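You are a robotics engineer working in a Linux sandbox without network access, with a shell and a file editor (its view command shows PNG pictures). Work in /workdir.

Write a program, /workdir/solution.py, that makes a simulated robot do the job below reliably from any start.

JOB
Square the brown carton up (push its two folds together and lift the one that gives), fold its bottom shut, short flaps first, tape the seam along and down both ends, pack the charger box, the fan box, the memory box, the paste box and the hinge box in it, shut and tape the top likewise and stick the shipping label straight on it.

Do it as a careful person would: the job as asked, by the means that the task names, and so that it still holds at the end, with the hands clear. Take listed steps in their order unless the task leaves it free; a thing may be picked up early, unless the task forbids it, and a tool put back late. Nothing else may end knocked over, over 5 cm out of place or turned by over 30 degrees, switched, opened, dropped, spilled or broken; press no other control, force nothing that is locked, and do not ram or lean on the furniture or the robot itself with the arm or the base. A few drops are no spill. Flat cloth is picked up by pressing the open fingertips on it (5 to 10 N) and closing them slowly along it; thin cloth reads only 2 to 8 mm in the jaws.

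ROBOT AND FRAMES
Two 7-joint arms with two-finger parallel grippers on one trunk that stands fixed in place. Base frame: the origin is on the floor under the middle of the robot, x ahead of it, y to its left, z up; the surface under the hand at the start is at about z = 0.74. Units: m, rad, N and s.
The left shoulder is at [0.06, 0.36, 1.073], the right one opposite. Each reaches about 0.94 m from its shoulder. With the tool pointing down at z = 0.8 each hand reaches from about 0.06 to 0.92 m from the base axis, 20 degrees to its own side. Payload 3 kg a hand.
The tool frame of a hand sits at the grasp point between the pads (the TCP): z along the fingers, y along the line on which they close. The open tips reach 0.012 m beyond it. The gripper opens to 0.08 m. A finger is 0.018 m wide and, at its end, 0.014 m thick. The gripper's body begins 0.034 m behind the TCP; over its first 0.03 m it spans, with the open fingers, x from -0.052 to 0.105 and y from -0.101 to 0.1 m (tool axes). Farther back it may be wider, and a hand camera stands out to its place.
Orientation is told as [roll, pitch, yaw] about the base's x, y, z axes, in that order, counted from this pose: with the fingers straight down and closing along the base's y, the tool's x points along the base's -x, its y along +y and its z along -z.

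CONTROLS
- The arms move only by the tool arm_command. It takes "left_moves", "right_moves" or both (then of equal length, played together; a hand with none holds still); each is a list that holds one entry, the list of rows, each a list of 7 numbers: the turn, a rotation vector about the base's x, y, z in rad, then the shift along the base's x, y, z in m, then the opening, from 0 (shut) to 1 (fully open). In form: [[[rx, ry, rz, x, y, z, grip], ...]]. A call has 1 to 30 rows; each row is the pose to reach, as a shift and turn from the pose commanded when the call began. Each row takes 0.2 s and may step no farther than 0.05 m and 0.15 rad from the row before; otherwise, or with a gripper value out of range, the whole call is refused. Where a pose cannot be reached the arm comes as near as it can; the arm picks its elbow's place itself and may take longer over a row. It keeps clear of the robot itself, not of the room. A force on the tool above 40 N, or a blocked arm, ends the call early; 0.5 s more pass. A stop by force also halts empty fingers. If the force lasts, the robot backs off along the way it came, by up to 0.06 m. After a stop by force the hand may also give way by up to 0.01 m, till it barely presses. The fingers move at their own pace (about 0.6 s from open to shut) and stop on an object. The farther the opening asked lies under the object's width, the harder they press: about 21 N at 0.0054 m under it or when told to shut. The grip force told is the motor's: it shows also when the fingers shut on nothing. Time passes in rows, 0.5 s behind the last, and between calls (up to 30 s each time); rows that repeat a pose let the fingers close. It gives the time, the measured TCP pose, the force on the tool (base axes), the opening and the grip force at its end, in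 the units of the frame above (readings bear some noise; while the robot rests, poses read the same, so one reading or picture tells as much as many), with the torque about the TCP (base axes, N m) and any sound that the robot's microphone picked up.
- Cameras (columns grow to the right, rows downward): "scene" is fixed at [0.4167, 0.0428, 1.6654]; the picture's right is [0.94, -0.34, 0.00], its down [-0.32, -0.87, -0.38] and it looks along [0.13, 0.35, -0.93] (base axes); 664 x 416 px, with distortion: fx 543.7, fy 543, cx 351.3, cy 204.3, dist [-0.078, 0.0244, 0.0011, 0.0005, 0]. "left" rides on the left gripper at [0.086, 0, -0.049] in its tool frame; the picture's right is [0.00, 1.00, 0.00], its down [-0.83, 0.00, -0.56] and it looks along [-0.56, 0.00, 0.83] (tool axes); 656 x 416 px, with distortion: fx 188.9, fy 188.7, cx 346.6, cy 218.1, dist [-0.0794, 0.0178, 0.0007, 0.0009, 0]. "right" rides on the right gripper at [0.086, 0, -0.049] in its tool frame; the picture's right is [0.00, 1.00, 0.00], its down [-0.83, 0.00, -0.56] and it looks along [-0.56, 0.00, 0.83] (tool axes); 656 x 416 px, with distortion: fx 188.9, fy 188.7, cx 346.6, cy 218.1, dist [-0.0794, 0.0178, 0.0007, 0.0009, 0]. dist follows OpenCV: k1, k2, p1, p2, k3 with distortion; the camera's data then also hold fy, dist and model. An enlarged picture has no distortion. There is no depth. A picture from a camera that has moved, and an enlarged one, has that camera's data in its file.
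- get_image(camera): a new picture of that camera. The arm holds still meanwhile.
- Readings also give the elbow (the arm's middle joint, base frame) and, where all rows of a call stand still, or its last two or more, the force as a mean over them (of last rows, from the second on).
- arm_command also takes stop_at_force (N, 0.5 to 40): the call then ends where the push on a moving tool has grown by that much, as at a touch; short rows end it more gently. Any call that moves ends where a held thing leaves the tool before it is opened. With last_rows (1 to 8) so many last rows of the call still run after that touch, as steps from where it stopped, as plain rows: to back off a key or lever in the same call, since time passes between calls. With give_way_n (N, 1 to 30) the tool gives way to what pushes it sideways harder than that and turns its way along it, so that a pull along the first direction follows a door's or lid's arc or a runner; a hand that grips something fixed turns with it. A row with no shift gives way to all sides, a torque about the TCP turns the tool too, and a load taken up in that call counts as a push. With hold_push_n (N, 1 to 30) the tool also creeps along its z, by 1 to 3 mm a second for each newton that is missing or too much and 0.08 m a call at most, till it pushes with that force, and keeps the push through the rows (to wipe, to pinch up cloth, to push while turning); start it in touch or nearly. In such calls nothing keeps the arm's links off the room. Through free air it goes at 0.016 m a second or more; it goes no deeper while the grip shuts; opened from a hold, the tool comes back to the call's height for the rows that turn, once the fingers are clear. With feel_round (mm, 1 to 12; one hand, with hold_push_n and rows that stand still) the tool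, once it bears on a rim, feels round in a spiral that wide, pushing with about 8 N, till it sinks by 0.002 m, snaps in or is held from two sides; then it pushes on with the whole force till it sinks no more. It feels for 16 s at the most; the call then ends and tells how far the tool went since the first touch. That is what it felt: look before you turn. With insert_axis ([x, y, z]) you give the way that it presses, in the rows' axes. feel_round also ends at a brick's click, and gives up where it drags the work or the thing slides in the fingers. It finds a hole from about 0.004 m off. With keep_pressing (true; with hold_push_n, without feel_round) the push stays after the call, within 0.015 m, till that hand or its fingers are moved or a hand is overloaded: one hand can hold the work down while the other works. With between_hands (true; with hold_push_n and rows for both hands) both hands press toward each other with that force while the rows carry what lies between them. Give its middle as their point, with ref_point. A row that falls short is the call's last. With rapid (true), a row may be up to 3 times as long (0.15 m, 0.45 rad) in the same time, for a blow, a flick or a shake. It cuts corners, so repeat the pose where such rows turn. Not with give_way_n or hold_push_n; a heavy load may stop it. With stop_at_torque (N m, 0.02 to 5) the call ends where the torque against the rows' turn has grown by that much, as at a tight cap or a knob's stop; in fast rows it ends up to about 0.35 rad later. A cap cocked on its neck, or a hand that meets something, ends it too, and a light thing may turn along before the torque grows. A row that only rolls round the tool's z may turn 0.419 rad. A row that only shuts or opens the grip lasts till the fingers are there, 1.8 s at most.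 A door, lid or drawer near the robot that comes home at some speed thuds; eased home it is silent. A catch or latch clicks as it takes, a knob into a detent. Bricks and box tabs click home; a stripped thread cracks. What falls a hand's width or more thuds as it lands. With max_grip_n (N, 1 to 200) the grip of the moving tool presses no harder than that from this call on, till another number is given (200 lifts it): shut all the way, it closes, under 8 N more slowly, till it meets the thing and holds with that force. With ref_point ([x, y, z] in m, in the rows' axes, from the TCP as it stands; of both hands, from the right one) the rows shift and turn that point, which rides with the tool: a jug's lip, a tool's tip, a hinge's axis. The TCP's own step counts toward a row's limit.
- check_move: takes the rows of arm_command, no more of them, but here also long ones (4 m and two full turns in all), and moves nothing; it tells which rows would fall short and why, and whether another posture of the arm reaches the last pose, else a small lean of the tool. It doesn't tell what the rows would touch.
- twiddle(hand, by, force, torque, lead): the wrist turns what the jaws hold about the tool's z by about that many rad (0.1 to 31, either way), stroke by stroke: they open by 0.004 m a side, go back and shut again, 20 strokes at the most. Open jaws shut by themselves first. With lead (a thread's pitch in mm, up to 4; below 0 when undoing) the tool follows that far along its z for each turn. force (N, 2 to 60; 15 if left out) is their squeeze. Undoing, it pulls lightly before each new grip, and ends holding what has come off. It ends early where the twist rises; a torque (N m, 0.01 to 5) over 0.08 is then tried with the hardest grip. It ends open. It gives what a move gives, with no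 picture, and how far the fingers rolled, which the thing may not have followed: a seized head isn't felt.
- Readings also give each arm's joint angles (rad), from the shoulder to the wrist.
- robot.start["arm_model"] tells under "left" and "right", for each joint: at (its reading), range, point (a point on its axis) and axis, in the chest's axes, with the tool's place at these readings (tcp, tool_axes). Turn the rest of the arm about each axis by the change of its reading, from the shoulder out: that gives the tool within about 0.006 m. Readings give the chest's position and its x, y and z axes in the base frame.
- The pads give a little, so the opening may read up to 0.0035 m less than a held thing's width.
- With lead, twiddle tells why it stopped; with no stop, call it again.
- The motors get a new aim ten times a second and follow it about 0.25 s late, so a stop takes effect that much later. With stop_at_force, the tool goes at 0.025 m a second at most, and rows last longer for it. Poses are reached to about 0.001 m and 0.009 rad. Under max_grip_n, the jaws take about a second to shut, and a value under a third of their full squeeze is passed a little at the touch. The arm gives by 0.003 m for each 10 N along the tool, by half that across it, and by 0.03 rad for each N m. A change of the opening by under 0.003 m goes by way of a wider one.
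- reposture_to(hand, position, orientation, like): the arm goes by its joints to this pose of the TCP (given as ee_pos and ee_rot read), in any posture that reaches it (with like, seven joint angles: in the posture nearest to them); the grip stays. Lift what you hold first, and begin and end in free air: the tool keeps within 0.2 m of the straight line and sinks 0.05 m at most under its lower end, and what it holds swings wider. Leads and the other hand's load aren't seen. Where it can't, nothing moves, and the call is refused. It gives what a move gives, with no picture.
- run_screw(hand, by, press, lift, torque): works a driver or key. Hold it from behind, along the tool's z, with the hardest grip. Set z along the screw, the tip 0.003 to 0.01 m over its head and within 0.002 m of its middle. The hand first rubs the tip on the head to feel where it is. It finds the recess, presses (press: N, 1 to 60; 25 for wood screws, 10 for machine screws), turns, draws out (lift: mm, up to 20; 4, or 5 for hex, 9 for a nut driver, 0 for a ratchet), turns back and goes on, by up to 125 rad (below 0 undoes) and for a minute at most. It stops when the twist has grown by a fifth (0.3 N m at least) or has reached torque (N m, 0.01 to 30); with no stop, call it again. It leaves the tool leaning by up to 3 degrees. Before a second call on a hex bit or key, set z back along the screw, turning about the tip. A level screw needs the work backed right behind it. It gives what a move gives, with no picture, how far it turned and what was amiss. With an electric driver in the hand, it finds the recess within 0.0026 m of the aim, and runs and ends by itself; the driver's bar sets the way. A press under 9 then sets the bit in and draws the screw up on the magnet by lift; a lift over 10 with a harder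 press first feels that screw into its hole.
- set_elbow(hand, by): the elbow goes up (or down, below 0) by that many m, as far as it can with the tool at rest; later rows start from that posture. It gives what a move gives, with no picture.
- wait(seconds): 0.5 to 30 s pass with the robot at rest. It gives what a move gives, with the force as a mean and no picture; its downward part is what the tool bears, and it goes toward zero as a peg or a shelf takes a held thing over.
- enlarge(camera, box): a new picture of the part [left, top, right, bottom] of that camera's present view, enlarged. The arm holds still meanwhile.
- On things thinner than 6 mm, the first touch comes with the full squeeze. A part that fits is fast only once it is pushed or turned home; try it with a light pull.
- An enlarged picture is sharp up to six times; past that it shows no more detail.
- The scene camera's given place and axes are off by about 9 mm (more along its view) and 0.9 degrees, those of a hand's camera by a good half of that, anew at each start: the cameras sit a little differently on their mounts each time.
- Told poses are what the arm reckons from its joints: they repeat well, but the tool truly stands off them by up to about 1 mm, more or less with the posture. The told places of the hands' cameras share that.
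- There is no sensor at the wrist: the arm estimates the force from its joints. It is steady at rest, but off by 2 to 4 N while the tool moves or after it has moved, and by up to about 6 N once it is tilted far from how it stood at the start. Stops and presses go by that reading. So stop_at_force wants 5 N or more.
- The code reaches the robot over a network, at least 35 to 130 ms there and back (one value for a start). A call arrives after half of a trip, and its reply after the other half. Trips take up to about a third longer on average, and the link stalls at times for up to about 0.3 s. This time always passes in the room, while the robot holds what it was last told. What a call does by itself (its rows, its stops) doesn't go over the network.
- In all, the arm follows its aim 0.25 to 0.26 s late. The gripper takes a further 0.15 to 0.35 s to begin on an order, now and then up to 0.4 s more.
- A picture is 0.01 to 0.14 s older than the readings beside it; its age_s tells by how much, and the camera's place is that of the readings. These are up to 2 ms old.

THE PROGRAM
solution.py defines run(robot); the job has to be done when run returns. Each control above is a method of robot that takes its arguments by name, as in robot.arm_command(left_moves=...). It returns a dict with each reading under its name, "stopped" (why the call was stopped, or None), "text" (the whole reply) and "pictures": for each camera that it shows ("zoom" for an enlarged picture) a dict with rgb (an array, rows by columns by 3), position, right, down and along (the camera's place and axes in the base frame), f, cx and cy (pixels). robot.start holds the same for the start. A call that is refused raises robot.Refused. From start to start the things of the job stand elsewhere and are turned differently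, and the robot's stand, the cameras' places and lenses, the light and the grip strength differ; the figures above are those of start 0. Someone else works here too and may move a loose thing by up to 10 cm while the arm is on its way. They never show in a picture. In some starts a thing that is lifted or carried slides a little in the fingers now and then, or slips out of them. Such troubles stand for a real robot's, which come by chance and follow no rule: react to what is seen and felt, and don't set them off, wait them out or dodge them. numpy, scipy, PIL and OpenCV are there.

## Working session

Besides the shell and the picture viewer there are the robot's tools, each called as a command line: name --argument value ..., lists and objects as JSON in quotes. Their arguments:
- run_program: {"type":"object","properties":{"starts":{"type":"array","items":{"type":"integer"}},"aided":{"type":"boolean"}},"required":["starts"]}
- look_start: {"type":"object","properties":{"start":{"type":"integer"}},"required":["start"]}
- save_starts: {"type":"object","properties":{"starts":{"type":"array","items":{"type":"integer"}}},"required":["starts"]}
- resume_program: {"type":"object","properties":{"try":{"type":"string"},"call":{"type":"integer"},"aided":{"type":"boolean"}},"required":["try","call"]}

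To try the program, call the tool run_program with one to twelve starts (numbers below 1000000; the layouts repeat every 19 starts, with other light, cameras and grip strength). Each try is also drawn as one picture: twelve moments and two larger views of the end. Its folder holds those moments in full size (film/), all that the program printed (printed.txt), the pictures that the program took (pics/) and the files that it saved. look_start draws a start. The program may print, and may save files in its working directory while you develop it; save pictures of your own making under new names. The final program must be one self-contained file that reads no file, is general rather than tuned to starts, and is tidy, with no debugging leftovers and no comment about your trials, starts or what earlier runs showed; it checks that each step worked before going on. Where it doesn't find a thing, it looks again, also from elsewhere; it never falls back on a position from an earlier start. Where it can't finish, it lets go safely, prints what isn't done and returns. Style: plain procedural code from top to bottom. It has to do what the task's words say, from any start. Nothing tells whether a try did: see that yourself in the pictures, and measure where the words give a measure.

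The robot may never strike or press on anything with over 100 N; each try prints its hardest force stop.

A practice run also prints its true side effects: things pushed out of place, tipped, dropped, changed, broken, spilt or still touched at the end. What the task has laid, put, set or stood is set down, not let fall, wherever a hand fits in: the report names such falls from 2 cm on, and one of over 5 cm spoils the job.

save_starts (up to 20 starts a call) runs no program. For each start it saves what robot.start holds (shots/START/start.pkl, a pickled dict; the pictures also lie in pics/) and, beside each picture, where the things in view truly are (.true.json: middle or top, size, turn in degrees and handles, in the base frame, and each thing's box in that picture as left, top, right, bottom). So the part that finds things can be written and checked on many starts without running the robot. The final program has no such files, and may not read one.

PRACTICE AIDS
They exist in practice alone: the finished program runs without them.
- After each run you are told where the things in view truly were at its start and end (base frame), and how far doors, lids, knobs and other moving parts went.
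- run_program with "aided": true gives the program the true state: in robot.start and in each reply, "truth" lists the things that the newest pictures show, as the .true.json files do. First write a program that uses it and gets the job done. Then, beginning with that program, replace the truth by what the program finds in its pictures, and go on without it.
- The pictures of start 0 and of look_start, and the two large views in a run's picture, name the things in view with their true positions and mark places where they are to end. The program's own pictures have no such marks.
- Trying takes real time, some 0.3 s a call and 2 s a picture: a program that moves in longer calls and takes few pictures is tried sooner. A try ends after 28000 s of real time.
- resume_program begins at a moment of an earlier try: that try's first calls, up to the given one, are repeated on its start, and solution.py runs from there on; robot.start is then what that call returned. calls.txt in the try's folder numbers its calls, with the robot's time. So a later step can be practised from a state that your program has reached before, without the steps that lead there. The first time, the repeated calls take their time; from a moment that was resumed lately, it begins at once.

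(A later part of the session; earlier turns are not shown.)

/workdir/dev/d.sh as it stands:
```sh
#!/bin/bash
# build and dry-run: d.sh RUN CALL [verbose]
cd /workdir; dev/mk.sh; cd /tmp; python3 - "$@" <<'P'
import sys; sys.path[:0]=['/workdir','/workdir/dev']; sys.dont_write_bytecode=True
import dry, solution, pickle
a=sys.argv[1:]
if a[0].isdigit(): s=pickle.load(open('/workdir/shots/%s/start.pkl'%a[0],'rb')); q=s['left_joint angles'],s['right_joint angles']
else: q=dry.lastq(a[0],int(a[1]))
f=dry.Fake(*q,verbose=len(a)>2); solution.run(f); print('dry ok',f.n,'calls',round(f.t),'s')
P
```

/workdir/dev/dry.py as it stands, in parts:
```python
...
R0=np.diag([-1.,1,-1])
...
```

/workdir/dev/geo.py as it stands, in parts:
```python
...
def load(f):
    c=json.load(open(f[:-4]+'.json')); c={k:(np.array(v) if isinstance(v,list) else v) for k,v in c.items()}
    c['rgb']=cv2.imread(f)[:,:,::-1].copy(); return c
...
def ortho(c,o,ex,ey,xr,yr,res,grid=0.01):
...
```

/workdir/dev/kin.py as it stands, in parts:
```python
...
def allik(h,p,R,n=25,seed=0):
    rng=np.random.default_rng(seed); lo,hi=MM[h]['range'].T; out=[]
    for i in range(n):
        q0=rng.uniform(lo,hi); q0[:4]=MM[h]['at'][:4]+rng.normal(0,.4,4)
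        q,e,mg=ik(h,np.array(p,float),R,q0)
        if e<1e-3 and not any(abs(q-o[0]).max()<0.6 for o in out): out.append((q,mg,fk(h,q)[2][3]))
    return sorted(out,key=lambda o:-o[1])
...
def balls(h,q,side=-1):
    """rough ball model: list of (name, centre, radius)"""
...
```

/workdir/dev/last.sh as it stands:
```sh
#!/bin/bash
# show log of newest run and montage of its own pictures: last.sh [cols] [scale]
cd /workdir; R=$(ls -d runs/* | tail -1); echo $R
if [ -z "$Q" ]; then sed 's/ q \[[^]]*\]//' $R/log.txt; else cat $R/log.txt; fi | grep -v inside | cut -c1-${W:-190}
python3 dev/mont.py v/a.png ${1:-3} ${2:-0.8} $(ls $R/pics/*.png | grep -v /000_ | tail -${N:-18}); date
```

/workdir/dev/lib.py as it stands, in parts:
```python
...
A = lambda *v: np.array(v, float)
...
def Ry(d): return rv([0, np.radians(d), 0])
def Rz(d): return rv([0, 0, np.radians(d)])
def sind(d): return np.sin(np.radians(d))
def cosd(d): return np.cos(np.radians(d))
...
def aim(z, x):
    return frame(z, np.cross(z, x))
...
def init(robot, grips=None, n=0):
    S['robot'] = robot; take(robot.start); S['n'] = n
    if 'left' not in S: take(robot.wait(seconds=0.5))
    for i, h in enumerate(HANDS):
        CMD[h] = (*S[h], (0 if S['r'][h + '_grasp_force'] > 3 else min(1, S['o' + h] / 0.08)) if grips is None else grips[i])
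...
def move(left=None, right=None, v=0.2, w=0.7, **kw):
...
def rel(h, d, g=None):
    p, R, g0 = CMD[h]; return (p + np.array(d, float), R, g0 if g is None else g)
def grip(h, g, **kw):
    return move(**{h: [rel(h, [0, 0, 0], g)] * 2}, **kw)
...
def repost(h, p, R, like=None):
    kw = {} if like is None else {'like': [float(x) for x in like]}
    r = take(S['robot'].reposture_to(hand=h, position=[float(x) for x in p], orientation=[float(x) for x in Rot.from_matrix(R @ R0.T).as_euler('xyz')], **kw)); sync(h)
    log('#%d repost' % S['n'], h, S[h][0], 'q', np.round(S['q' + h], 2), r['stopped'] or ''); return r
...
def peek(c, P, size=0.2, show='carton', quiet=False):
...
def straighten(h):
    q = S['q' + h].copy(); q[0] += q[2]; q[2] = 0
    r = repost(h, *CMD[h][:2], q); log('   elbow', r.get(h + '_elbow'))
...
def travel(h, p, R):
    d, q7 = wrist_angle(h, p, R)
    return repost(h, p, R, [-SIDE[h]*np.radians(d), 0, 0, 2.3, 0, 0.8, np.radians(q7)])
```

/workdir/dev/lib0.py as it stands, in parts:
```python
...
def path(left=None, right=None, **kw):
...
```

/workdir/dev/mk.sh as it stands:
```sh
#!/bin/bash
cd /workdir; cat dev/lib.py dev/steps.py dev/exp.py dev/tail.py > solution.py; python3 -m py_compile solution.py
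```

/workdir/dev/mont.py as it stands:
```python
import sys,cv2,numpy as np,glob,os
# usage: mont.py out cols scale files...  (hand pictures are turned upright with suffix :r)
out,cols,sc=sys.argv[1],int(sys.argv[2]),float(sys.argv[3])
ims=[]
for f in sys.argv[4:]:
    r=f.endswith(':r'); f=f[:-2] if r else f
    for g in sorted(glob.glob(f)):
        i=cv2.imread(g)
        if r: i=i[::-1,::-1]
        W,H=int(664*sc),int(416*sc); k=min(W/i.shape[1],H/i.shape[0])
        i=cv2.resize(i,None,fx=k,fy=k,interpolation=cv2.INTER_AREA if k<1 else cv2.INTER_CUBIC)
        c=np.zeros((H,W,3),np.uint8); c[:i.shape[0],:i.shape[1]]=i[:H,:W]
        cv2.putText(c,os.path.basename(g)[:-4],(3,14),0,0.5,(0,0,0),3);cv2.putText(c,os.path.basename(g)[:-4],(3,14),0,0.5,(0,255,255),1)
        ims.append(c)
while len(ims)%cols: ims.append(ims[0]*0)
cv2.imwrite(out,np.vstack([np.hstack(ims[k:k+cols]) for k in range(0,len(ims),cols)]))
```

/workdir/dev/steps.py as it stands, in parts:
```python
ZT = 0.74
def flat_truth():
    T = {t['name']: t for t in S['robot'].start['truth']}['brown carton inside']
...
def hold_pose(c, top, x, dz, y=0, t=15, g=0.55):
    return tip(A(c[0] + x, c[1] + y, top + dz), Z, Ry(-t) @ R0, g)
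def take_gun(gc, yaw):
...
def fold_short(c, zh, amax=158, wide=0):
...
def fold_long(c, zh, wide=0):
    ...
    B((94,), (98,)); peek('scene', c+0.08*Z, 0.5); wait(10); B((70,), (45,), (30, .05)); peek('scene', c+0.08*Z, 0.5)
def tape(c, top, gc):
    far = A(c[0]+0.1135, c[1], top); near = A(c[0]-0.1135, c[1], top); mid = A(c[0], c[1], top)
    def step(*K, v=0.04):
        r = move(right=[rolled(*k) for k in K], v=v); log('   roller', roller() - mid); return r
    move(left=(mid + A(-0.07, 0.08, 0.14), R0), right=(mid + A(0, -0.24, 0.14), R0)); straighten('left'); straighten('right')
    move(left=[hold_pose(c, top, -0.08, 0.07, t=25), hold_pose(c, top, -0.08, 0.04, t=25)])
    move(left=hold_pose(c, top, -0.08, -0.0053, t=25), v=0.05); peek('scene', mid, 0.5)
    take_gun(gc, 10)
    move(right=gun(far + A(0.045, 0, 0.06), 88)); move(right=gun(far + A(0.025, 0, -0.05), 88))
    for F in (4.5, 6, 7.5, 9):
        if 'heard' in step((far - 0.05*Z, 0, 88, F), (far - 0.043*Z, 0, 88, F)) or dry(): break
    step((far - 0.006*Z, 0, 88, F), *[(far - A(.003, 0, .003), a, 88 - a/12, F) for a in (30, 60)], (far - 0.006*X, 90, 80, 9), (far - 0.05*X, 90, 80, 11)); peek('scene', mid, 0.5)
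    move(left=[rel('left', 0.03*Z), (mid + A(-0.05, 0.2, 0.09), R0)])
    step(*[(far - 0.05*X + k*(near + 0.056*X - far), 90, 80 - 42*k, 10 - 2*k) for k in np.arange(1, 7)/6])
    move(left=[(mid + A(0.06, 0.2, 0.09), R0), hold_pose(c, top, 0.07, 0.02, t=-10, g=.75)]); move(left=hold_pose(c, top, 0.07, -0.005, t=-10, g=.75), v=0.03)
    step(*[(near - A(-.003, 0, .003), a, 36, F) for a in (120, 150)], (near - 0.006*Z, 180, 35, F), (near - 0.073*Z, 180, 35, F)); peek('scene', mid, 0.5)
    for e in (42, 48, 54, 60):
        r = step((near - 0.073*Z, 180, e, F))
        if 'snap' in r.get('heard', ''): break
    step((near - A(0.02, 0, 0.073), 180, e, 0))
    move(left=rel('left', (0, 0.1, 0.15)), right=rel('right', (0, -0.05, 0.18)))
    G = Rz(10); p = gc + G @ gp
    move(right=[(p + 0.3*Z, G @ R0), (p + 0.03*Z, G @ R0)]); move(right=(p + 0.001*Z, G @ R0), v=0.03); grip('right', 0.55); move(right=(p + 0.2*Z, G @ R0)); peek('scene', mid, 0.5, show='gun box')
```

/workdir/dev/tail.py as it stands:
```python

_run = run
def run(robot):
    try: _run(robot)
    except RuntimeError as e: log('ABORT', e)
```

```bash
cd /workdir && python3 - <<'E'
s=open('dev/steps.py').read()
s=s.replace("Z, Ry(-t) @ R0, g)","Z, Ry(-t) @ RB, g)").replace("ZT = 0.74\n","ZT = 0.74; RB = Rz(-179.9) @ R0\n")
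s=s.replace("move(left=(mid + A(-0.07, 0.08, 0.14), R0), right=(mid + A(0, -0.24, 0.14), R0)); straighten('left'); straighten('right')","travel('right', mid + A(0, -0.3, 0.16), R0); travel('left', mid + A(-0.07, 0.08, 0.14), RB)")
s=s.replace("(mid + A(-0.05, 0.2, 0.09), R0)","(mid + A(-0.05, 0.2, 0.09), RB)").replace("(mid + A(0.06, 0.2, 0.09), R0)","(mid + A(0.06, 0.2, 0.09), RB)")
open('dev/steps.py','w').write(s)
E
dev/d.sh 027_start13 209 | tail -14
```

```text
#17 fold_long:310  arms 0.069 cam/cam
#19 fold_long:310  arms 0.060 cam/cam
#20 tape:315 repost arms 0.075 wrist/wrist
#26 take_gun:228  r gun 0.006 cam; arms 0.074 hand/wrist
#27 take_gun:228  r gun 0.006 cam; arms 0.074 hand/wrist
#31 step:314  arms 0.072 cam/hand
#32 step:314  arms 0.054 cam/hand
#33 tape:323  arms 0.033 cam/hand
#42 step:314  arms 0.065 wrist/hand
#43 step:314  arms 0.070 wrist/hand
#44 tape:331  r joint 0.119 q4
#46 tape:333  r gun 0.007 cam
#47 tape:333  r gun 0.007 cam
dry ok 48 calls 143 s
```

```bash
cd /workdir && python3 - <<'E'
s=open('dev/steps.py').read()
s=s.replace("-0.08, 0.07, t=25), hold_pose(c, top, -0.08, 0.04, t=25)","-0.085, 0.07, t=20), hold_pose(c, top, -0.085, 0.04, t=20)").replace("-0.08, -0.0053, t=25","-0.085, -0.0053, t=20")
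s=s.replace("a, 88 - a/12, F) for a in (30, 60)], (far - 0.006*X, 90, 80, 9), (far - 0.05*X, 90, 80, 11)","a, 88, F) for a in (30, 60)], (far - 0.006*X, 90, 88, 9), (far - 0.05*X, 90, 88, 11)").replace("90, 80 - 42*k","90, 88 - 50*k")
s=s.replace("[rel('left', 0.03*Z), (mid + A(-0.05, 0.2, 0.09), RB)]","[rel('left', (-0.02, 0, 0.03)), (mid + A(-0.1, 0.2, 0.09), RB)]")
open('dev/steps.py','w').write(s)
E
dev/d.sh 027_start13 209 | tail -9
```

```text
#33 tape:323  l joint 0.104 q4; arms 0.060 cam/hand
#34 step:314  l joint 0.119 q4
#35 step:314  l joint 0.119 q4
#42 step:314  arms 0.065 wrist/hand
#43 step:314  arms 0.071 wrist/hand
#44 tape:331  r joint 0.119 q4
#46 tape:333  r gun 0.007 cam
#47 tape:333  r gun 0.007 cam
dry ok 48 calls 143 s
```

resume_program --try "027_start13" --call 209 --aided true

```text
start 13: the program ran to its end; ended at 453 s after 35 calls; force stops 1, the hardest at 40 N; side effects: px carton back top is still touched; px carton front top is still touched; picture: runs/028_start13/film.png
truly, at the start (base frame, m): brown carton middle [0.477, 0.163, 0.742], turned -69.0 degrees; charger box middle [0.714, 0.407, 0.755], turned -72.0 degrees; brown carton inside top [0.44, 0.149, 0.818], turned -69.0 degrees; fan box middle [0.739, 0.224, 0.751], turned -98.0 degrees; memory box middle [0.667, 0.14, 0.749], turned -83.0 degrees; paste box middle [0.739, 0.104, 0.752], turned -70.0 degrees; hinge box middle [0.735, -0.013, 0.752], turned 29.0 degrees; shipping label middle [0.48, 0.459, 0.815], turned -92.0 degrees; label feeder middle [0.506, 0.458, 0.777], turned -92.0 degrees; brown carton left top flap middle [0.538, 0.225, 0.748], turned to 0.0 degrees (shut 90.0, open 0.0); brown carton left wall middle [0.464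, 0.196, 0.748], turned to 2.0 degrees (shut 90.0, open 0.0); brown carton back top flap middle [0.609, 0.054, 0.751], turned to 0.0 degrees (shut 90.0, open 0.0); brown carton front top flap middle [0.555, 0.194, 0.742], turned to 0.0 degrees (shut 90.0, open 0.0); brown carton left bottom flap middle [0.389, 0.167, 0.748], turned to 0.0 degrees (shut 90.0, open 0.0); brown carton back wall middle [0.531, 0.024, 0.751], turned to 178.0 degrees (shut 90.0, open 0.0); red tape gun middle [0.552, -0.161, 0.769], turned 10.0 degrees
truly, at the end (base frame, m): brown carton middle [0.475, 0.146, 0.787], turned 0.0 degrees; charger box middle [0.479, 0.083, 0.758], turned -89.0 degrees; paste box middle [0.434, 0.077, 0.759], turned -95.0 degrees; hinge box middle [0.477, 0.07, 0.807], turned -90.0 degrees; shipping label middle [0.48, 0.459, 0.815], turned -92.0 degrees; brown carton left top flap middle [0.404, 0.071, 0.829], turned to 90.5 degrees (shut 90.0, open 0.0); brown carton left wall middle [0.365, 0.069, 0.787], turned to 87.5 degrees (shut 90.0, open 0.0); brown carton front top flap middle [0.474, 0.108, 0.834], turned to 87.8 degrees (shut 90.0, open 0.0); brown carton back top flap middle [0.48, 0.03, 0.835], turned to 87.5 degrees (shut 90.0, open 0.0); brown carton left bottom flap middle [0.404, 0.071, 0.745], turned to 89.7 degrees (shut 90.0, open 0.0); brown carton back wall middle [0.48, -0.008, 0.787], turned to 92.5 degrees (shut 90.0, open 0.0); brown carton right top flap middle [0.551, 0.067, 0.829], turned to 89.6 degrees (shut 90.0, open 0.0); brown carton right wall middle [0.589, 0.068, 0.787], turned to 87.5 degrees (shut 90.0, open 0.0); red tape gun middle [0.553, -0.16, 0.769], turned 10.0 degrees; red lead middle [0.469, -0.342, 0.743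]; red plug middle [0.578, -0.311, 0.745], turned -90.0 degrees
truly, parts that move: brown carton left top flap turns from 90 (shut) to 0 (open) degrees: 0 at the start, -91.8 to 149.1 on the way, 90.5 at the end; brown carton left wall turns from 90 (shut) to 0 (open) degrees: 2 at the start, 2 to 87.5 on the way, 87.5 at the end; brown carton back top flap turns from 90 (shut) to 0 (open) degrees: 0 at the start, -40.3 to 90.3 on the way, 87.5 at the end; brown carton front top flap turns from 90 (shut) to 0 (open) degrees: 0 at the start, -40.8 to 90.3 on the way, 87.8 at the end; brown carton left bottom flap turns from 90 (shut) to 0 (open) degrees: 0 at the start, 0 to 89.9 on the way, 89.7 at the end; brown carton back wall turns from 90 (shut) to 0 (open) degrees: 178 at the start, 92.5 to 178 on the way, 92.5 at the end; brown carton right top flap turns from 90 (shut) to 0 (open) degrees: -25.1 at the start, -90.7 to 146.8 on the way, 89.6 at the end; brown carton right wall turns from 90 (shut) to 0 (open) degrees: 87.5 at the start, 87.5 to 87.5 on the way, 87.5 at the end
```

```bash
cd /workdir && W=170 dev/last.sh 4 0.55 | grep -v " box \[" 
```

```text
runs/028_start13
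#210 repost left [0.4201 0.4094 0.8999] 
  peek#212 bbf=90.0 btf=-40.2 bw=92.5 ftf=-40.7 rbf=89.9 rtf=-44.5 rw=87.5
      C [0.363, 0.115, 0.787] yaw 89.0 tilt 90 [0.742, 0.833] 
      shipping label [0.48, 0.459, 0.815] yaw -92.0 tilt 0 [0.814, 0.816] [0.076, 0.114, 0.0]
      label feeder [0.506, 0.458, 0.777] yaw -92.0 tilt 0 [0.74, 0.815] [0.12, 0.118, 0.075]
#213 repost left [0.4398 0.2836 0.9898] 
#214 repost right [ 0.4395 -0.056   0.9898] 
#215 t372 l p [0.4405 0.2515 0.8835] err [ 0.5 -0.7 -0.2] 0.5 F [1.1, -1.3, -0.5] o 0.0242 
#215 t372 r p [ 0.4405 -0.0244  0.8836] err [ 0.5 -0.2 -0.1] 0.4 F [-0.7, 0.0, 0.2] o 0.0242 
#216 t374 l p [0.4407 0.2518 0.8833] err [ 0.7 -0.4 -0.4] 0.7 F [3.3, -0.3, -0.4] o 0.0031 
#216 t374 r p [ 0.4401 -0.0239  0.8846] err [0.1 0.3 0.9] 0.6 F [-1.9, 1.3, 3.2] o 0.0031 
#217 t380 l p [0.6186 0.0695 0.8837] err [ 0.4 -0.5  0. ] 0.8 F [-2.2, -1.7, -0.9] o 0.0031 
#217 t380 r p [0.3427 0.07   0.8854] err [0.9 0.  1.7] 0.9 F [-0.4, -1.4, 2.5] o 0.0031 
#218 t383 l p [0.6511 0.0698 0.9681] err [ 0.3 -0.2 -0.3] 0.3 F [0.1, -1.1, -0.1] o 0.04 
#218 t383 r p [0.3093 0.0701 0.9683] err [ 0.1  0.1 -0.1] 0.1 F [-0.8, 0.2, -0.2] o 0.04 
   carton at [0.478 0.069 0.74 ] -1.0 btf=-40.1 ftf=-40.6 ltf=-34.0 rtf=-33.6
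  peek#221 btf=-40.1 ftf=-40.6 lbf=89.8 ltf=-34.0 lw=87.5 rbf=89.8 rtf=-33.6 rw=87.5
      C [0.48, 0.145, 0.787] yaw -1.0 tilt 90 [0.742, 0.833] 
#222 repost right [0.3093 0.0698 0.968 ] 
   elbow [0.0428, -0.2792, 1.389]
#223 t394 l p [0.6107 0.0682 0.8032] err [-3.1 -0.8  3.8] 1.3 F [-11.0, 1.1, 12.8] o 0.0801 
#223 t394 r p [0.3435 0.0696 0.8006] err [1.3 0.6 1.2] 0.4 F [3.8, 1.4, 0.8] o 0.08 
  peek#224 bbf=90.0 fbf=90.1 lbf=89.8 ltf=148.1 lw=87.5 rbf=89.8 rtf=146.7 rw=87.5
      C [0.475, 0.144, 0.787] yaw -2.0 tilt 90 [0.742, 0.833] 
#225 wait FL [-9.7, 0.5, 12.3] [0.16, 0.49, 0.03] FR [2.9, 0.8, 0.8] [-0.08, -0.2, 0.34]
#226 t417 l p [0.5982 0.0698 0.9298] err [ 0.2  0.8 -0.7] 0.2 F [-0.8, -2.0, -0.7] o 0.08 
#226 t417 r p [0.3577 0.069  0.9305] err [-0.3  0.   0. ] 0.4 F [0.1, 1.1, -0.7] o 0.0798 
  peek#227 btf=-40.1 ftf=-40.6 lbf=89.7 ltf=90.6 lw=87.5 rbf=89.7 rtf=89.2 rw=87.5
      C [0.476, 0.144, 0.787] yaw -2.0 tilt 90 [0.742, 0.833] 
#228 t419 l p [0.5983 0.1687 0.96  ] err [ 0.3 -0.3 -0.5] 0.4 F [0.1, 0.1, -0.1] o 0.08 
#228 t419 r p [ 0.3579 -0.1303  0.9607] err [-0.1  0.7  0.2] 0.4 F [-0.7, 1.9, -1.9] o 0.0798 
#229 repost left [0.478  0.2559 0.9935] 
#230 repost right [ 0.478  -0.1183  0.994 ] 
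#231 t427 l p [0.4784 0.1173 0.891 ] err [0.4 0.2 1. ] 0.3 F [0.4, 2.9, 2.2] o 0.0322 
#231 t427 r p [0.4778 0.0205 0.8906] err [-0.2 -0.4  0.6] 0.4 F [-1.0, -2.8, 1.5] o 0.0319 
  peek#232 bbf=90.0 btf=40.5 bw=92.5 fbf=90.0 ftf=40.8 ltf=90.4 rtf=89.0 rw=87.5
      C [0.475, 0.146, 0.787] yaw 0.0 tilt 90 [0.742, 0.833] 
#233 t430 l p [0.4786 0.1114 0.8528] err [ 0.6 -1.2  3.3] 0.2 F [1.6, -1.7, 7.3] o 0.0322 
#233 t430 r p [0.4778 0.0265 0.8527] err [-0.2  1.1  3.2] 0.5 F [-1.5, 0.1, 9.0] o 0.0319 
  peek#234 bbf=90.0 btf=84.5 bw=92.5 fbf=90.0 ftf=85.9 ltf=90.4 rtf=89.6 rw=87.5
      C [0.475, 0.146, 0.787] yaw 0.0 tilt 90 [0.742, 0.833] 
#235 t431 l p [0.4789 0.1111 0.85  ] err [ 0.9 -0.4  5.4] 0.2 F [0.2, -1.2, 12.4] o 0.0322 
#235 t431 r p [0.478 0.027 0.849] err [0.  0.5 4.4] 0.4 F [0.0, -1.6, 8.8] o 0.0319 
  peek#236 bbf=90.0 btf=90.3 bw=92.5 fbf=90.0 ftf=90.3 ltf=90.4 rbf=89.7 rtf=90.0
      C [0.475, 0.146, 0.787] yaw 0.0 tilt 90 [0.742, 0.833] 
#237 wait FL [0.3, -1.3, 12.1] [0.19, 0.2, -0.18] FR [0.2, -1.8, 8.5] [-0.16, 0.35, 0.42]
#238 t443 l p [0.4782 0.1275 0.9467] err [0.2 0.2 0.1] 0.2 F [1.9, -0.9, -0.5] o 0.0322 
#238 t443 r p [0.4777 0.0108 0.9468] err [-0.3  0.1  0.2] 0.2 F [0.1, -0.3, -0.7] o 0.0319 
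  peek#239 btf=53.0 bw=92.5 fbf=90.0 ftf=53.0 ltf=90.4 lw=87.5 rtf=89.1 rw=87.5
      C [0.475, 0.146, 0.787] yaw 0.0 tilt 90 [0.742, 0.833] 
   carton at [0.474 0.069 0.74 ] 0.0 btf=53.0 ftf=53.0 ltf=90.4 rtf=89.1
#241 repost right [ 0.4735 -0.2311  0.993 ] 
#242 repost left [0.404  0.1481 0.9726] 
#243 t451 l p [0.3843 0.0687 0.8881] err [-0.5 -0.3  0.7] 0.2 F [-0.4, 1.1, 2.3] o 0.0442 
#244 t453 l p [0.3851 0.0688 0.8517] err [ 0.3 -0.2  9.6] 0.3 F [0.8, 3.1, 6.3] o 0.0442 stopped in row 5 (left hand): the force on the tool passed its limit at 40 N (the
ABORT move failed
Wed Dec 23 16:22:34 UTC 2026
```

View /workdir/v/a.png

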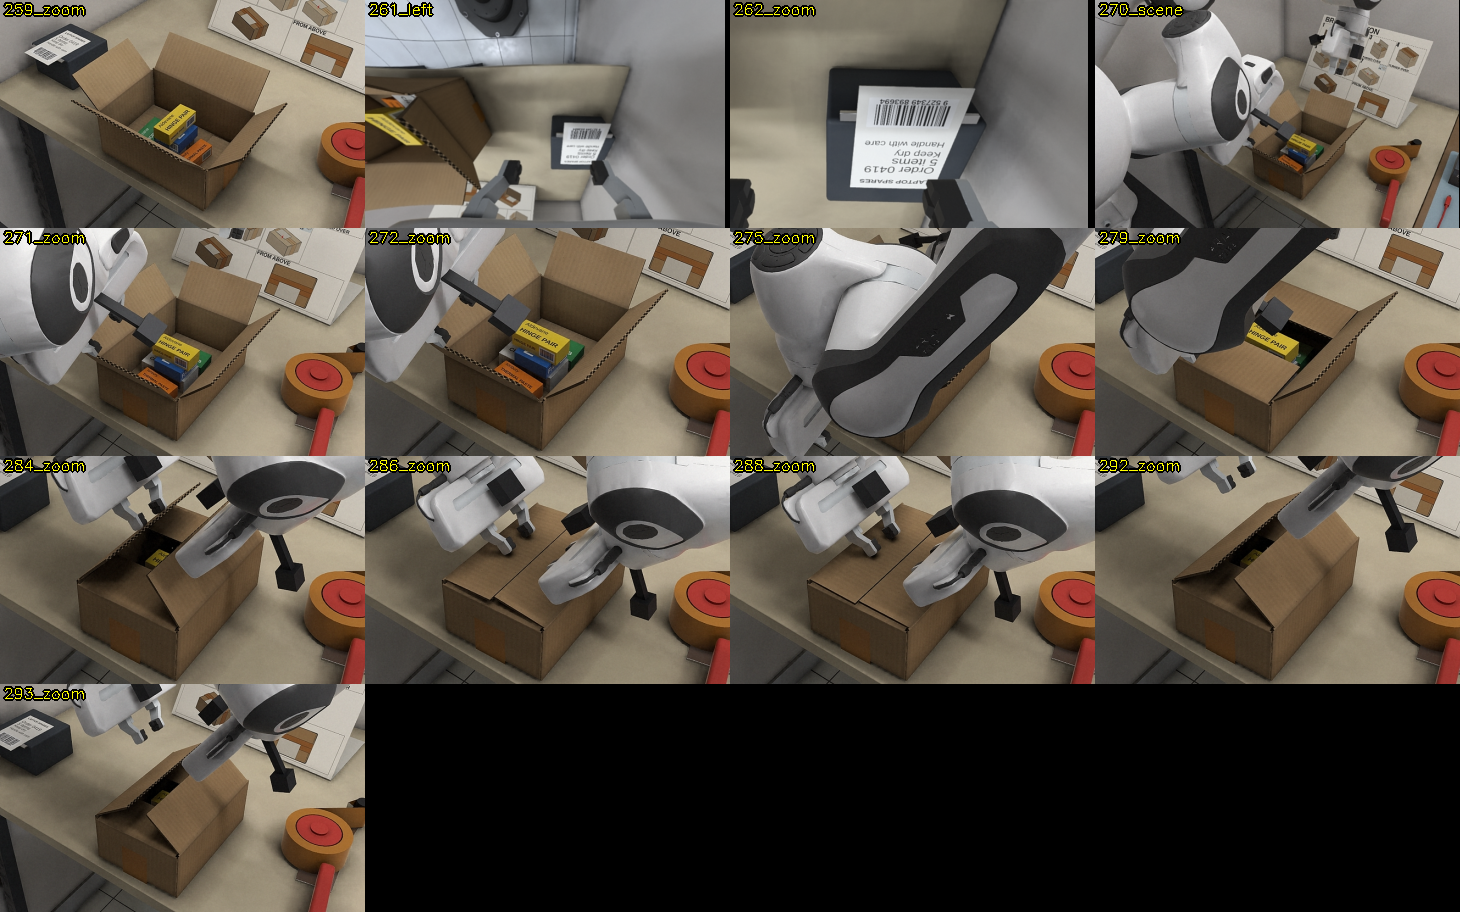

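```bash
cd /workdir
python3 - <<'E'
import sys; sys.path.insert(0,'dev')
from geo import *
c=load('runs/028_start13/pics/262_zoom.png')
a=np.radians(-2); ex=np.array([np.cos(a),np.sin(a),0]); ey=np.array([-np.sin(a),np.cos(a),0])
im=ortho(c,(0.48,0.459,0.815),ex,ey,(-0.09,0.1),(-0.07,0.07),0.00025)
s=cv2.imread('runs/028_start13/pics/293_zoom.png')[0:170,0:200]; s=cv2.resize(s,(int(200*im.shape[0]/170),im.shape[0]),interpolation=cv2.INTER_CUBIC)
cv2.imwrite('v/b.png',np.hstack([im,np.clip(s*1.8,0,255).astype(np.uint8)]))
E
```

```text
(no output)
```

View /workdir/v/b.png

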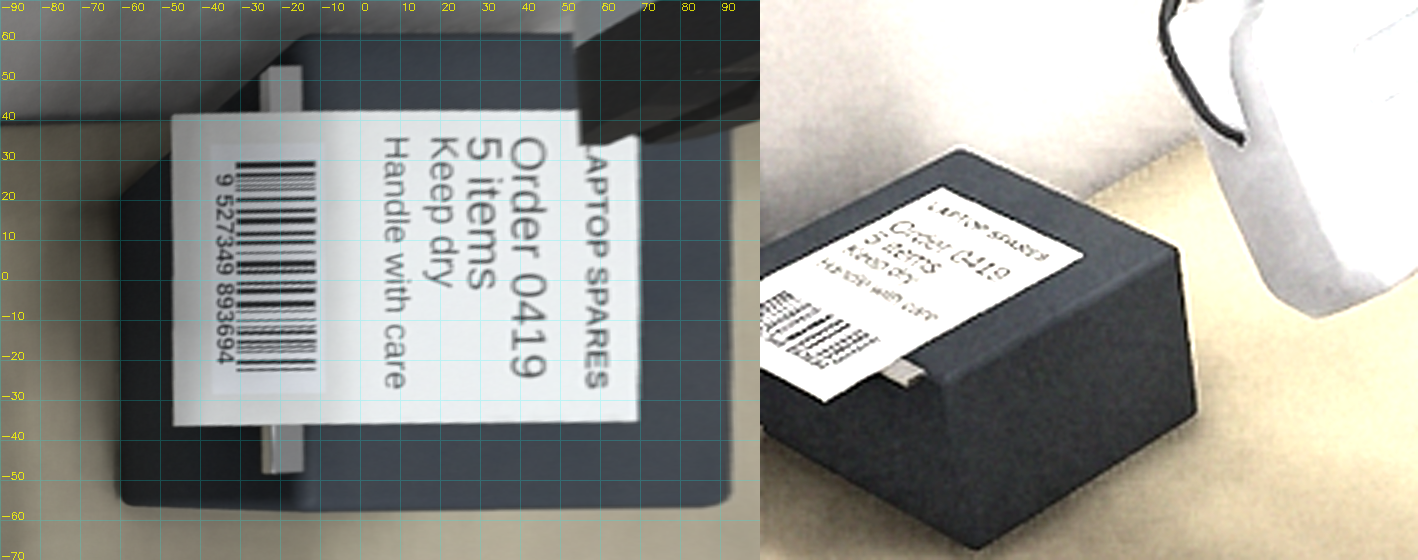

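```bash
cd /workdir
python3 - <<'E'
import sys; sys.path.insert(0,'dev')
from kin import *
np.set_printoptions(precision=2,suppress=True,linewidth=200)
r=lambda a,d:Rot.from_euler(a,d,degrees=True).as_matrix()
H=np.column_stack([[0,-1,0],[0,0,-1],[1,0,0.]])
for name,c,yaw,wall in (('13',(.48,.459),-2,.53),('5',(.411,.455),-2,.58),('7',(.416,.42),-10,.53),('2',(.486,.436),-25,.53)):
  for pitch,psi in ((30,10),(40,20),(40,40),(50,30)):
    R=r('z',yaw)@r('y',pitch)@r('z',psi)@H; p=np.r_[c,.815]+r('z',yaw)@[-.039,0,0]-.0122*R[:,2]
    for h in ('left','right'):
        o=[(q,m,wall-max(b[1][1]+b[2] for b in balls(h,q))) for q,m,e in allik(h,p,R,14)]; o=[x for x in o if x[2]>0]
        if o: print(name,pitch,psi,h,o[0][0],'%.2f %.3f'%o[0][1:])
E
```

```text
13 40 40 left [ 0.09  0.18 -0.1   2.83 -2.29  0.95 -2.17] 0.21 0.061
13 40 40 right [ 0.96  1.41  0.39  0.72 -1.87  0.39  0.57] 0.32 0.062
13 50 30 left [ 0.89  0.23 -0.97  2.75 -2.5   0.52 -2.1 ] 0.29 0.021
13 50 30 right [ 0.98  1.44  0.46  0.66 -1.42  0.56  0.21] 0.29 0.050
5 40 20 right [ 1.1   1.32  0.43  0.83 -1.6   0.88  0.44] 0.41 0.092
5 40 40 left [-1.06 -1.52  2.46  2.8   2.61  0.2   0.87] 0.21 0.116
5 40 40 right [ 1.    1.22  0.37  1.03 -2.03  0.51  0.85] 0.51 0.116
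5 50 30 left [-1.18 -1.33  2.24  2.89  2.7   0.41  0.36] 0.15 0.104
5 50 30 right [ 0.97  1.26  0.49  0.98 -1.63  0.62  0.5 ] 0.47 0.104
7 40 20 right [ 1.07  1.24  0.45  0.97 -1.61  1.    0.57] 0.49 0.064
7 40 40 left [-0.91 -1.55  2.49  2.82  2.66  0.24  0.85] 0.18 0.088
7 40 40 right [ 0.97  1.13  0.4   1.21 -2.03  0.67  0.96] 0.60 0.088
7 50 30 left [-1.06 -1.35  2.25  2.91  2.75  0.45  0.31] 0.11 0.078
7 50 30 right [ 0.93  1.17  0.51  1.14 -1.69  0.73  0.68] 0.56 0.078
2 40 20 left [-1.96 -0.52  1.9   2.86  2.77  0.91 -1.22] 0.09 0.010
2 40 40 right [ 1.44  1.57 -0.78  0.57 -0.36  0.56  0.43] 0.16 0.048
2 50 30 left [-1.53 -1.14  1.98  2.81  2.86  0.72 -0.57] 0.00 0.041
```

```bash
cd /workdir && python3 - <<'E'
s=open('dev/steps.py').read()
s=s.replace("def tape(c, top, gc):","def tape(c, top, gc, skip=False):").replace("    travel('right', mid + A(0, -0.3, 0.16), R0); travel","    if not skip: travel('right', mid + A(0, -0.3, 0.16), R0); travel")
s=s.replace("hold_pose(c, top, -0.085, 0.04, t=20)])","hold_pose(c, top, -0.085, 0.012, t=20)], v=0.08)").replace("-0.0053, t=20), v=0.05)","-0.0053, t=20), v=0.012)").replace("g=.75), v=0.03)","g=.75), v=0.012)")
s+='''
HL = aim(X, -Y)
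def label_pose(P, yaw, pitch, psi, g):
    """P: point of the label's middle line where the leading fingertip corner lies"""
    J = Rz(yaw) @ Ry(pitch); R = J @ Rz(psi) @ HL
    return (P - J[:, 0]*(0.009*abs(sind(psi)) + 0.0122*cosd(psi)), R, g)
'''
open('dev/steps.py','w').write(s)
E
cat > dev/exp.py <<'E'
def run(robot):
    init(robot, (.55, .4), 243)
    c = A(0.474, 0.069, ZT)
    tape(c, 0.8328, A(0.553, -0.16, 0.769), True)
    L = A(0.48, 0.459, 0.815); P = L + Rz(-2) @ A(-0.038, 0, 0)
    K = lambda d, g, pitch=40, psi=40: label_pose(P + A(*d), -2, pitch, psi, g)
    repost('left', *K((0, -0.04, 0.12), .4)[:2], [0.09, 0.18, -0.1, 2.83, -2.29, 0.95, -2.17])
    move(left=[K((-0.025, 0, 0.04), .4), K((-0.025, 0, 0.005), .4), K((0, 0, 0), .4)], v=0.08); peek('left', P, 0.2, show='label')
    grip('left', 0); peek('left', P, 0.2, show='label'); peek('scene', P, 0.2, quiet=True)
    for d in ((0, 0, 0.02), (0, 0, 0.05), (0, 0, 0.09), (0, 0, 0.14)):
        move(left=K(d, 0), v=0.03); peek('left', P + A(*d) + A(0.02, 0, -0.02), 0.3, show='label'); peek('scene', P + 0.04*Z, 0.3, quiet=True)
E
dev/d.sh 028_start13 243 | tail -9
```

```text
#26 tape:333  r gun 0.007 cam
#28 run:346 repost l joint 0.077 q4
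#29 run:347  l joint 0.070 q4; l feeder -0.021 cam
#30 run:348  l feeder -0.021 cam
#31 run:350  l feeder -0.017 hand
#32 run:350  l feeder -0.001 hand
#33 run:350  l joint 0.107 q4
#34 run:350  l joint 0.080 q4
dry ok 34 calls 77 s
```

resume_program --try "028_start13" --call 243 --aided true

```text
start 13: the program crashed; ended at 456 s after 6 calls; force stops 0; side effects: px carton back top is still touched; px carton front top is still touched; picture: runs/029_start13/film.png
truly, at the start (base frame, m): brown carton middle [0.477, 0.163, 0.742], turned -69.0 degrees; charger box middle [0.714, 0.407, 0.755], turned -72.0 degrees; brown carton inside top [0.44, 0.149, 0.818], turned -69.0 degrees; fan box middle [0.739, 0.224, 0.751], turned -98.0 degrees; memory box middle [0.667, 0.14, 0.749], turned -83.0 degrees; paste box middle [0.739, 0.104, 0.752], turned -70.0 degrees; hinge box middle [0.735, -0.013, 0.752], turned 29.0 degrees; shipping label middle [0.48, 0.459, 0.815], turned -92.0 degrees; label feeder middle [0.506, 0.458, 0.777], turned -92.0 degrees; brown carton left top flap middle [0.538, 0.225, 0.748], turned to 0.0 degrees (shut 90.0, open 0.0); brown carton left wall middle [0.464, 0.196, 0.748], turned to 2.0 degrees (shut 90.0, open 0.0); brown carton back top flap middle [0.609, 0.054, 0.751], turned to 0.0 degrees (shut 90.0, open 0.0); brown carton front top flap middle [0.555, 0.194, 0.742], turned to 0.0 degrees (shut 90.0, open 0.0); brown carton left bottom flap middle [0.389, 0.167, 0.748], turned to 0.0 degrees (shut 90.0, open 0.0); brown carton back wall middle [0.531, 0.024, 0.751], turned to 178.0 degrees (shut 90.0, open 0.0); red tape gun middle [0.552, -0.161, 0.769], turned 10.0 degrees
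truly, at the end (base frame, m): brown carton middle [0.474, 0.146, 0.787], turned 0.0 degrees; charger box middle [0.479, 0.083, 0.758], turned -89.0 degrees; fan box middle [0.477, 0.069, 0.784], turned -180.0 degrees; memory box middle [0.528, 0.078, 0.756], turned -87.0 degrees; paste box middle [0.434, 0.077, 0.759], turned -95.0 degrees; hinge box middle [0.477, 0.071, 0.807], turned -90.0 degrees; shipping label middle [0.48, 0.459, 0.815], turned -92.0 degrees; brown carton left top flap middle [0.403, 0.071, 0.829], turned to 90.4 degrees (shut 90.0, open 0.0); brown carton left wall middle [0.365, 0.07, 0.787], turned to 87.5 degrees (shut 90.0, open 0.0); brown carton front top flap middle [0.474, 0.108, 0.833], turned to 90.3 degrees (shut 90.0, open 0.0); brown carton back top flap middle [0.48, 0.031, 0.833], turned to 90.3 degrees (shut 90.0, open 0.0); brown carton left bottom flap middle [0.403, 0.071, 0.745], turned to 89.7 degrees (shut 90.0, open 0.0); brown carton back wall middle [0.48, -0.007, 0.787], turned to 92.5 degrees (shut 90.0, open 0.0); brown carton front bottom flap middle [0.474, 0.108, 0.742], turned to 90.0 degrees (shut 90.0, open 0.0); brown carton back bottom flap middle [0.48, 0.031, 0.742], turned to 90.0 degrees (shut 90.0, open 0.0); brown carton right top flap middle [0.551, 0.068, 0.829], turned to 90.2 degrees (shut 90.0, open 0.0)
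truly, parts that move: brown carton left top flap turns from 90 (shut) to 0 (open) degrees: 0 at the start, -45 to 149.1 on the way, 90.4 at the end; brown carton left wall turns from 90 (shut) to 0 (open) degrees: 2 at the start, 2 to 87.5 on the way, 87.5 at the end; brown carton back top flap turns from 90 (shut) to 0 (open) degrees: 0 at the start, -40.2 to 90.3 on the way, 90.3 at the end; brown carton front top flap turns from 90 (shut) to 0 (open) degrees: 0 at the start, -40.7 to 90.3 on the way, 90.3 at the end; brown carton left bottom flap turns from 90 (shut) to 0 (open) degrees: 0 at the start, 0 to 89.9 on the way, 89.7 at the end; brown carton back wall turns from 90 (shut) to 0 (open) degrees: 178 at the start, 92.5 to 178 on the way, 92.5 at the end; brown carton right top flap turns from 90 (shut) to 0 (open) degrees: -44.5 at the start, -44.5 to 146.7 on the way, 90.2 at the end; brown carton right wall turns from 90 (shut) to 0 (open) degrees: 87.5 at the start, 87.5 to 87.5 on the way, 87.5 at the end
Traceback (most recent call last):
  File "solution.py", line 354, in run
    try: _run(robot)
         ~~~~^^^^^^^
  File "solution.py", line 343, in run
    tape(c, 0.8328, A(0.553, -0.16, 0.769), True)
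    ~~~~^^^^^^^^^^^^^^^^^^^^^^^^^^^^^^^^^^^^^^^^^
  File "solution.py", line 318, in tape
    take_gun(gc, 10)
    ~~~~~~~~^^^^^^^^
  File "solution.py", line 226, in take_gun
    if not dry(): gc, yaw = A(*TR['red tape gun']['centre']), TR['red tape gun']['yaw']
                               ~~^^^^^^^^^^^^^^^^
KeyError: 'red tape gun'
```

```bash
cd /workdir && N=16 W=150 dev/last.sh 4 0.55 | grep -v " box \[\|peek#\|   C \[" 
```

```text
runs/029_start13
#244 t453 l p [0.3851 0.0692 0.8609] err [0.3 0.2 1.5] 0.2 F [-0.3, 1.4, 6.7] o 0.0439 
#245 t455 l p [0.3851 0.0689 0.8493] err [ 0.3 -0.1  7.2] 0.3 F [0.5, 1.8, 22.2] o 0.0434 
#248 t456 r p [ 0.5331 -0.1794  1.0182] err [ 0.1  0.6 -0.8] 0.4 F [-0.8, 0.7, -1.5] o 0.0442 
  pic#249 bbf=90.0 btf=90.3 bw=92.5 fbf=90.0 ftf=90.3 lbf=89.7 ltf=90.4 lw=87.5 rtf=90.2
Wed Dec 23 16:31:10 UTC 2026
```

View /workdir/v/a.png

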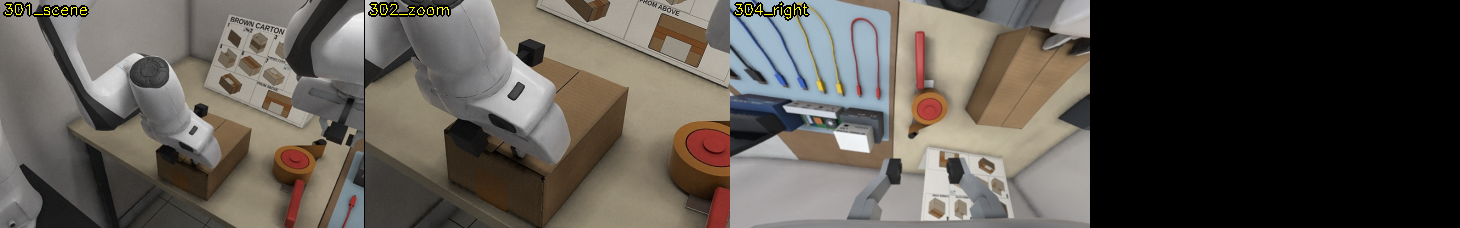

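```bash
cd /workdir && sed -i "s/if not dry(): gc, yaw = A/if 'red tape gun' in TR: gc, yaw = A/" dev/steps.py && sed -i 's/0.8328/0.8347/' dev/exp.py && dev/mk.sh
```

```text
(no output)
```

resume_program --try "028_start13" --call 243 --aided true

```text
start 13: the program ran to its end; ended at 531 s after 52 calls; force stops 0; side effects: px label is still touched; picture: runs/030_start13/film.png
truly, at the start (base frame, m): brown carton middle [0.477, 0.163, 0.742], turned -69.0 degrees; charger box middle [0.714, 0.407, 0.755], turned -72.0 degrees; brown carton inside top [0.44, 0.149, 0.818], turned -69.0 degrees; fan box middle [0.739, 0.224, 0.751], turned -98.0 degrees; memory box middle [0.667, 0.14, 0.749], turned -83.0 degrees; paste box middle [0.739, 0.104, 0.752], turned -70.0 degrees; hinge box middle [0.735, -0.013, 0.752], turned 29.0 degrees; shipping label middle [0.48, 0.459, 0.815], turned -92.0 degrees; label feeder middle [0.506, 0.458, 0.777], turned -92.0 degrees; brown carton left top flap middle [0.538, 0.225, 0.748], turned to 0.0 degrees (shut 90.0, open 0.0); brown carton left wall middle [0.464, 0.196, 0.748], turned to 2.0 degrees (shut 90.0, open 0.0); brown carton back top flap middle [0.609, 0.054, 0.751], turned to 0.0 degrees (shut 90.0, open 0.0); brown carton front top flap middle [0.555, 0.194, 0.742], turned to 0.0 degrees (shut 90.0, open 0.0); brown carton left bottom flap middle [0.389, 0.167, 0.748], turned to 0.0 degrees (shut 90.0, open 0.0); brown carton back wall middle [0.531, 0.024, 0.751], turned to 178.0 degrees (shut 90.0, open 0.0); red tape gun middle [0.552, -0.161, 0.769], turned 10.0 degrees
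truly, at the end (base frame, m): brown carton middle [0.484, 0.148, 0.787], turned -1.0 degrees; shipping label middle [0.467, 0.459, 0.922], turned -92.0 degrees; label feeder middle [0.506, 0.458, 0.777], turned -92.0 degrees; red tape gun middle [0.554, -0.16, 0.769], turned 10.0 degrees; brown carton back wall middle [0.489, -0.006, 0.787], turned to 92.5 degrees (shut 90.0, open 0.0); brown carton back top flap middle [0.489, 0.032, 0.833], turned to 90.3 degrees (shut 90.0, open 0.0); red plug middle [0.578, -0.311, 0.745], turned -90.0 degrees; red lead middle [0.469, -0.342, 0.743]; brown carton right top flap middle [0.56, 0.069, 0.829], turned to 90.1 degrees (shut 90.0, open 0.0); red plug middle [0.578, -0.373, 0.745], turned -90.0 degrees; brown carton left top flap middle [0.413, 0.073, 0.829], turned to 90.4 degrees (shut 90.0, open 0.0); brown carton right wall middle [0.598, 0.069, 0.787], turned to 87.5 degrees (shut 90.0, open 0.0); brown carton front top flap middle [0.484, 0.109, 0.833], turned to 90.3 degrees (shut 90.0, open 0.0); yellow plug middle [0.58, -0.435, 0.746], turned -90.0 degrees; brown carton left wall middle [0.375, 0.072, 0.787], turned to 87.5 degrees (shut 90.0, open 0.0); yellow lead middle [0.469, -0.466, 0.743]
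truly, parts that move: brown carton left top flap turns from 90 (shut) to 0 (open) degrees: 0 at the start, 0 to 90.4 on the way, 90.4 at the end; brown carton left wall turns from 90 (shut) to 0 (open) degrees: 2 at the start, 2 to 87.5 on the way, 87.5 at the end; brown carton back top flap turns from 90 (shut) to 0 (open) degrees: 0 at the start, 0 to 90.3 on the way, 90.3 at the end; brown carton front top flap turns from 90 (shut) to 0 (open) degrees: 0 at the start, 0 to 90.3 on the way, 90.3 at the end; brown carton left bottom flap turns from 90 (shut) to 0 (open) degrees: 0 at the start, 0 to 89.7 on the way, 89.7 at the end; brown carton back wall turns from 90 (shut) to 0 (open) degrees: 178 at the start, 92.5 to 178 on the way, 92.5 at the end; brown carton right top flap turns from 90 (shut) to 0 (open) degrees: 89.1 at the start, 89.1 to 90.2 on the way, 90.1 at the end; brown carton back bottom flap turns from 90 (shut) to 0 (open) degrees: 90 at the start, 90 to 90 on the way, 90 at the end
```

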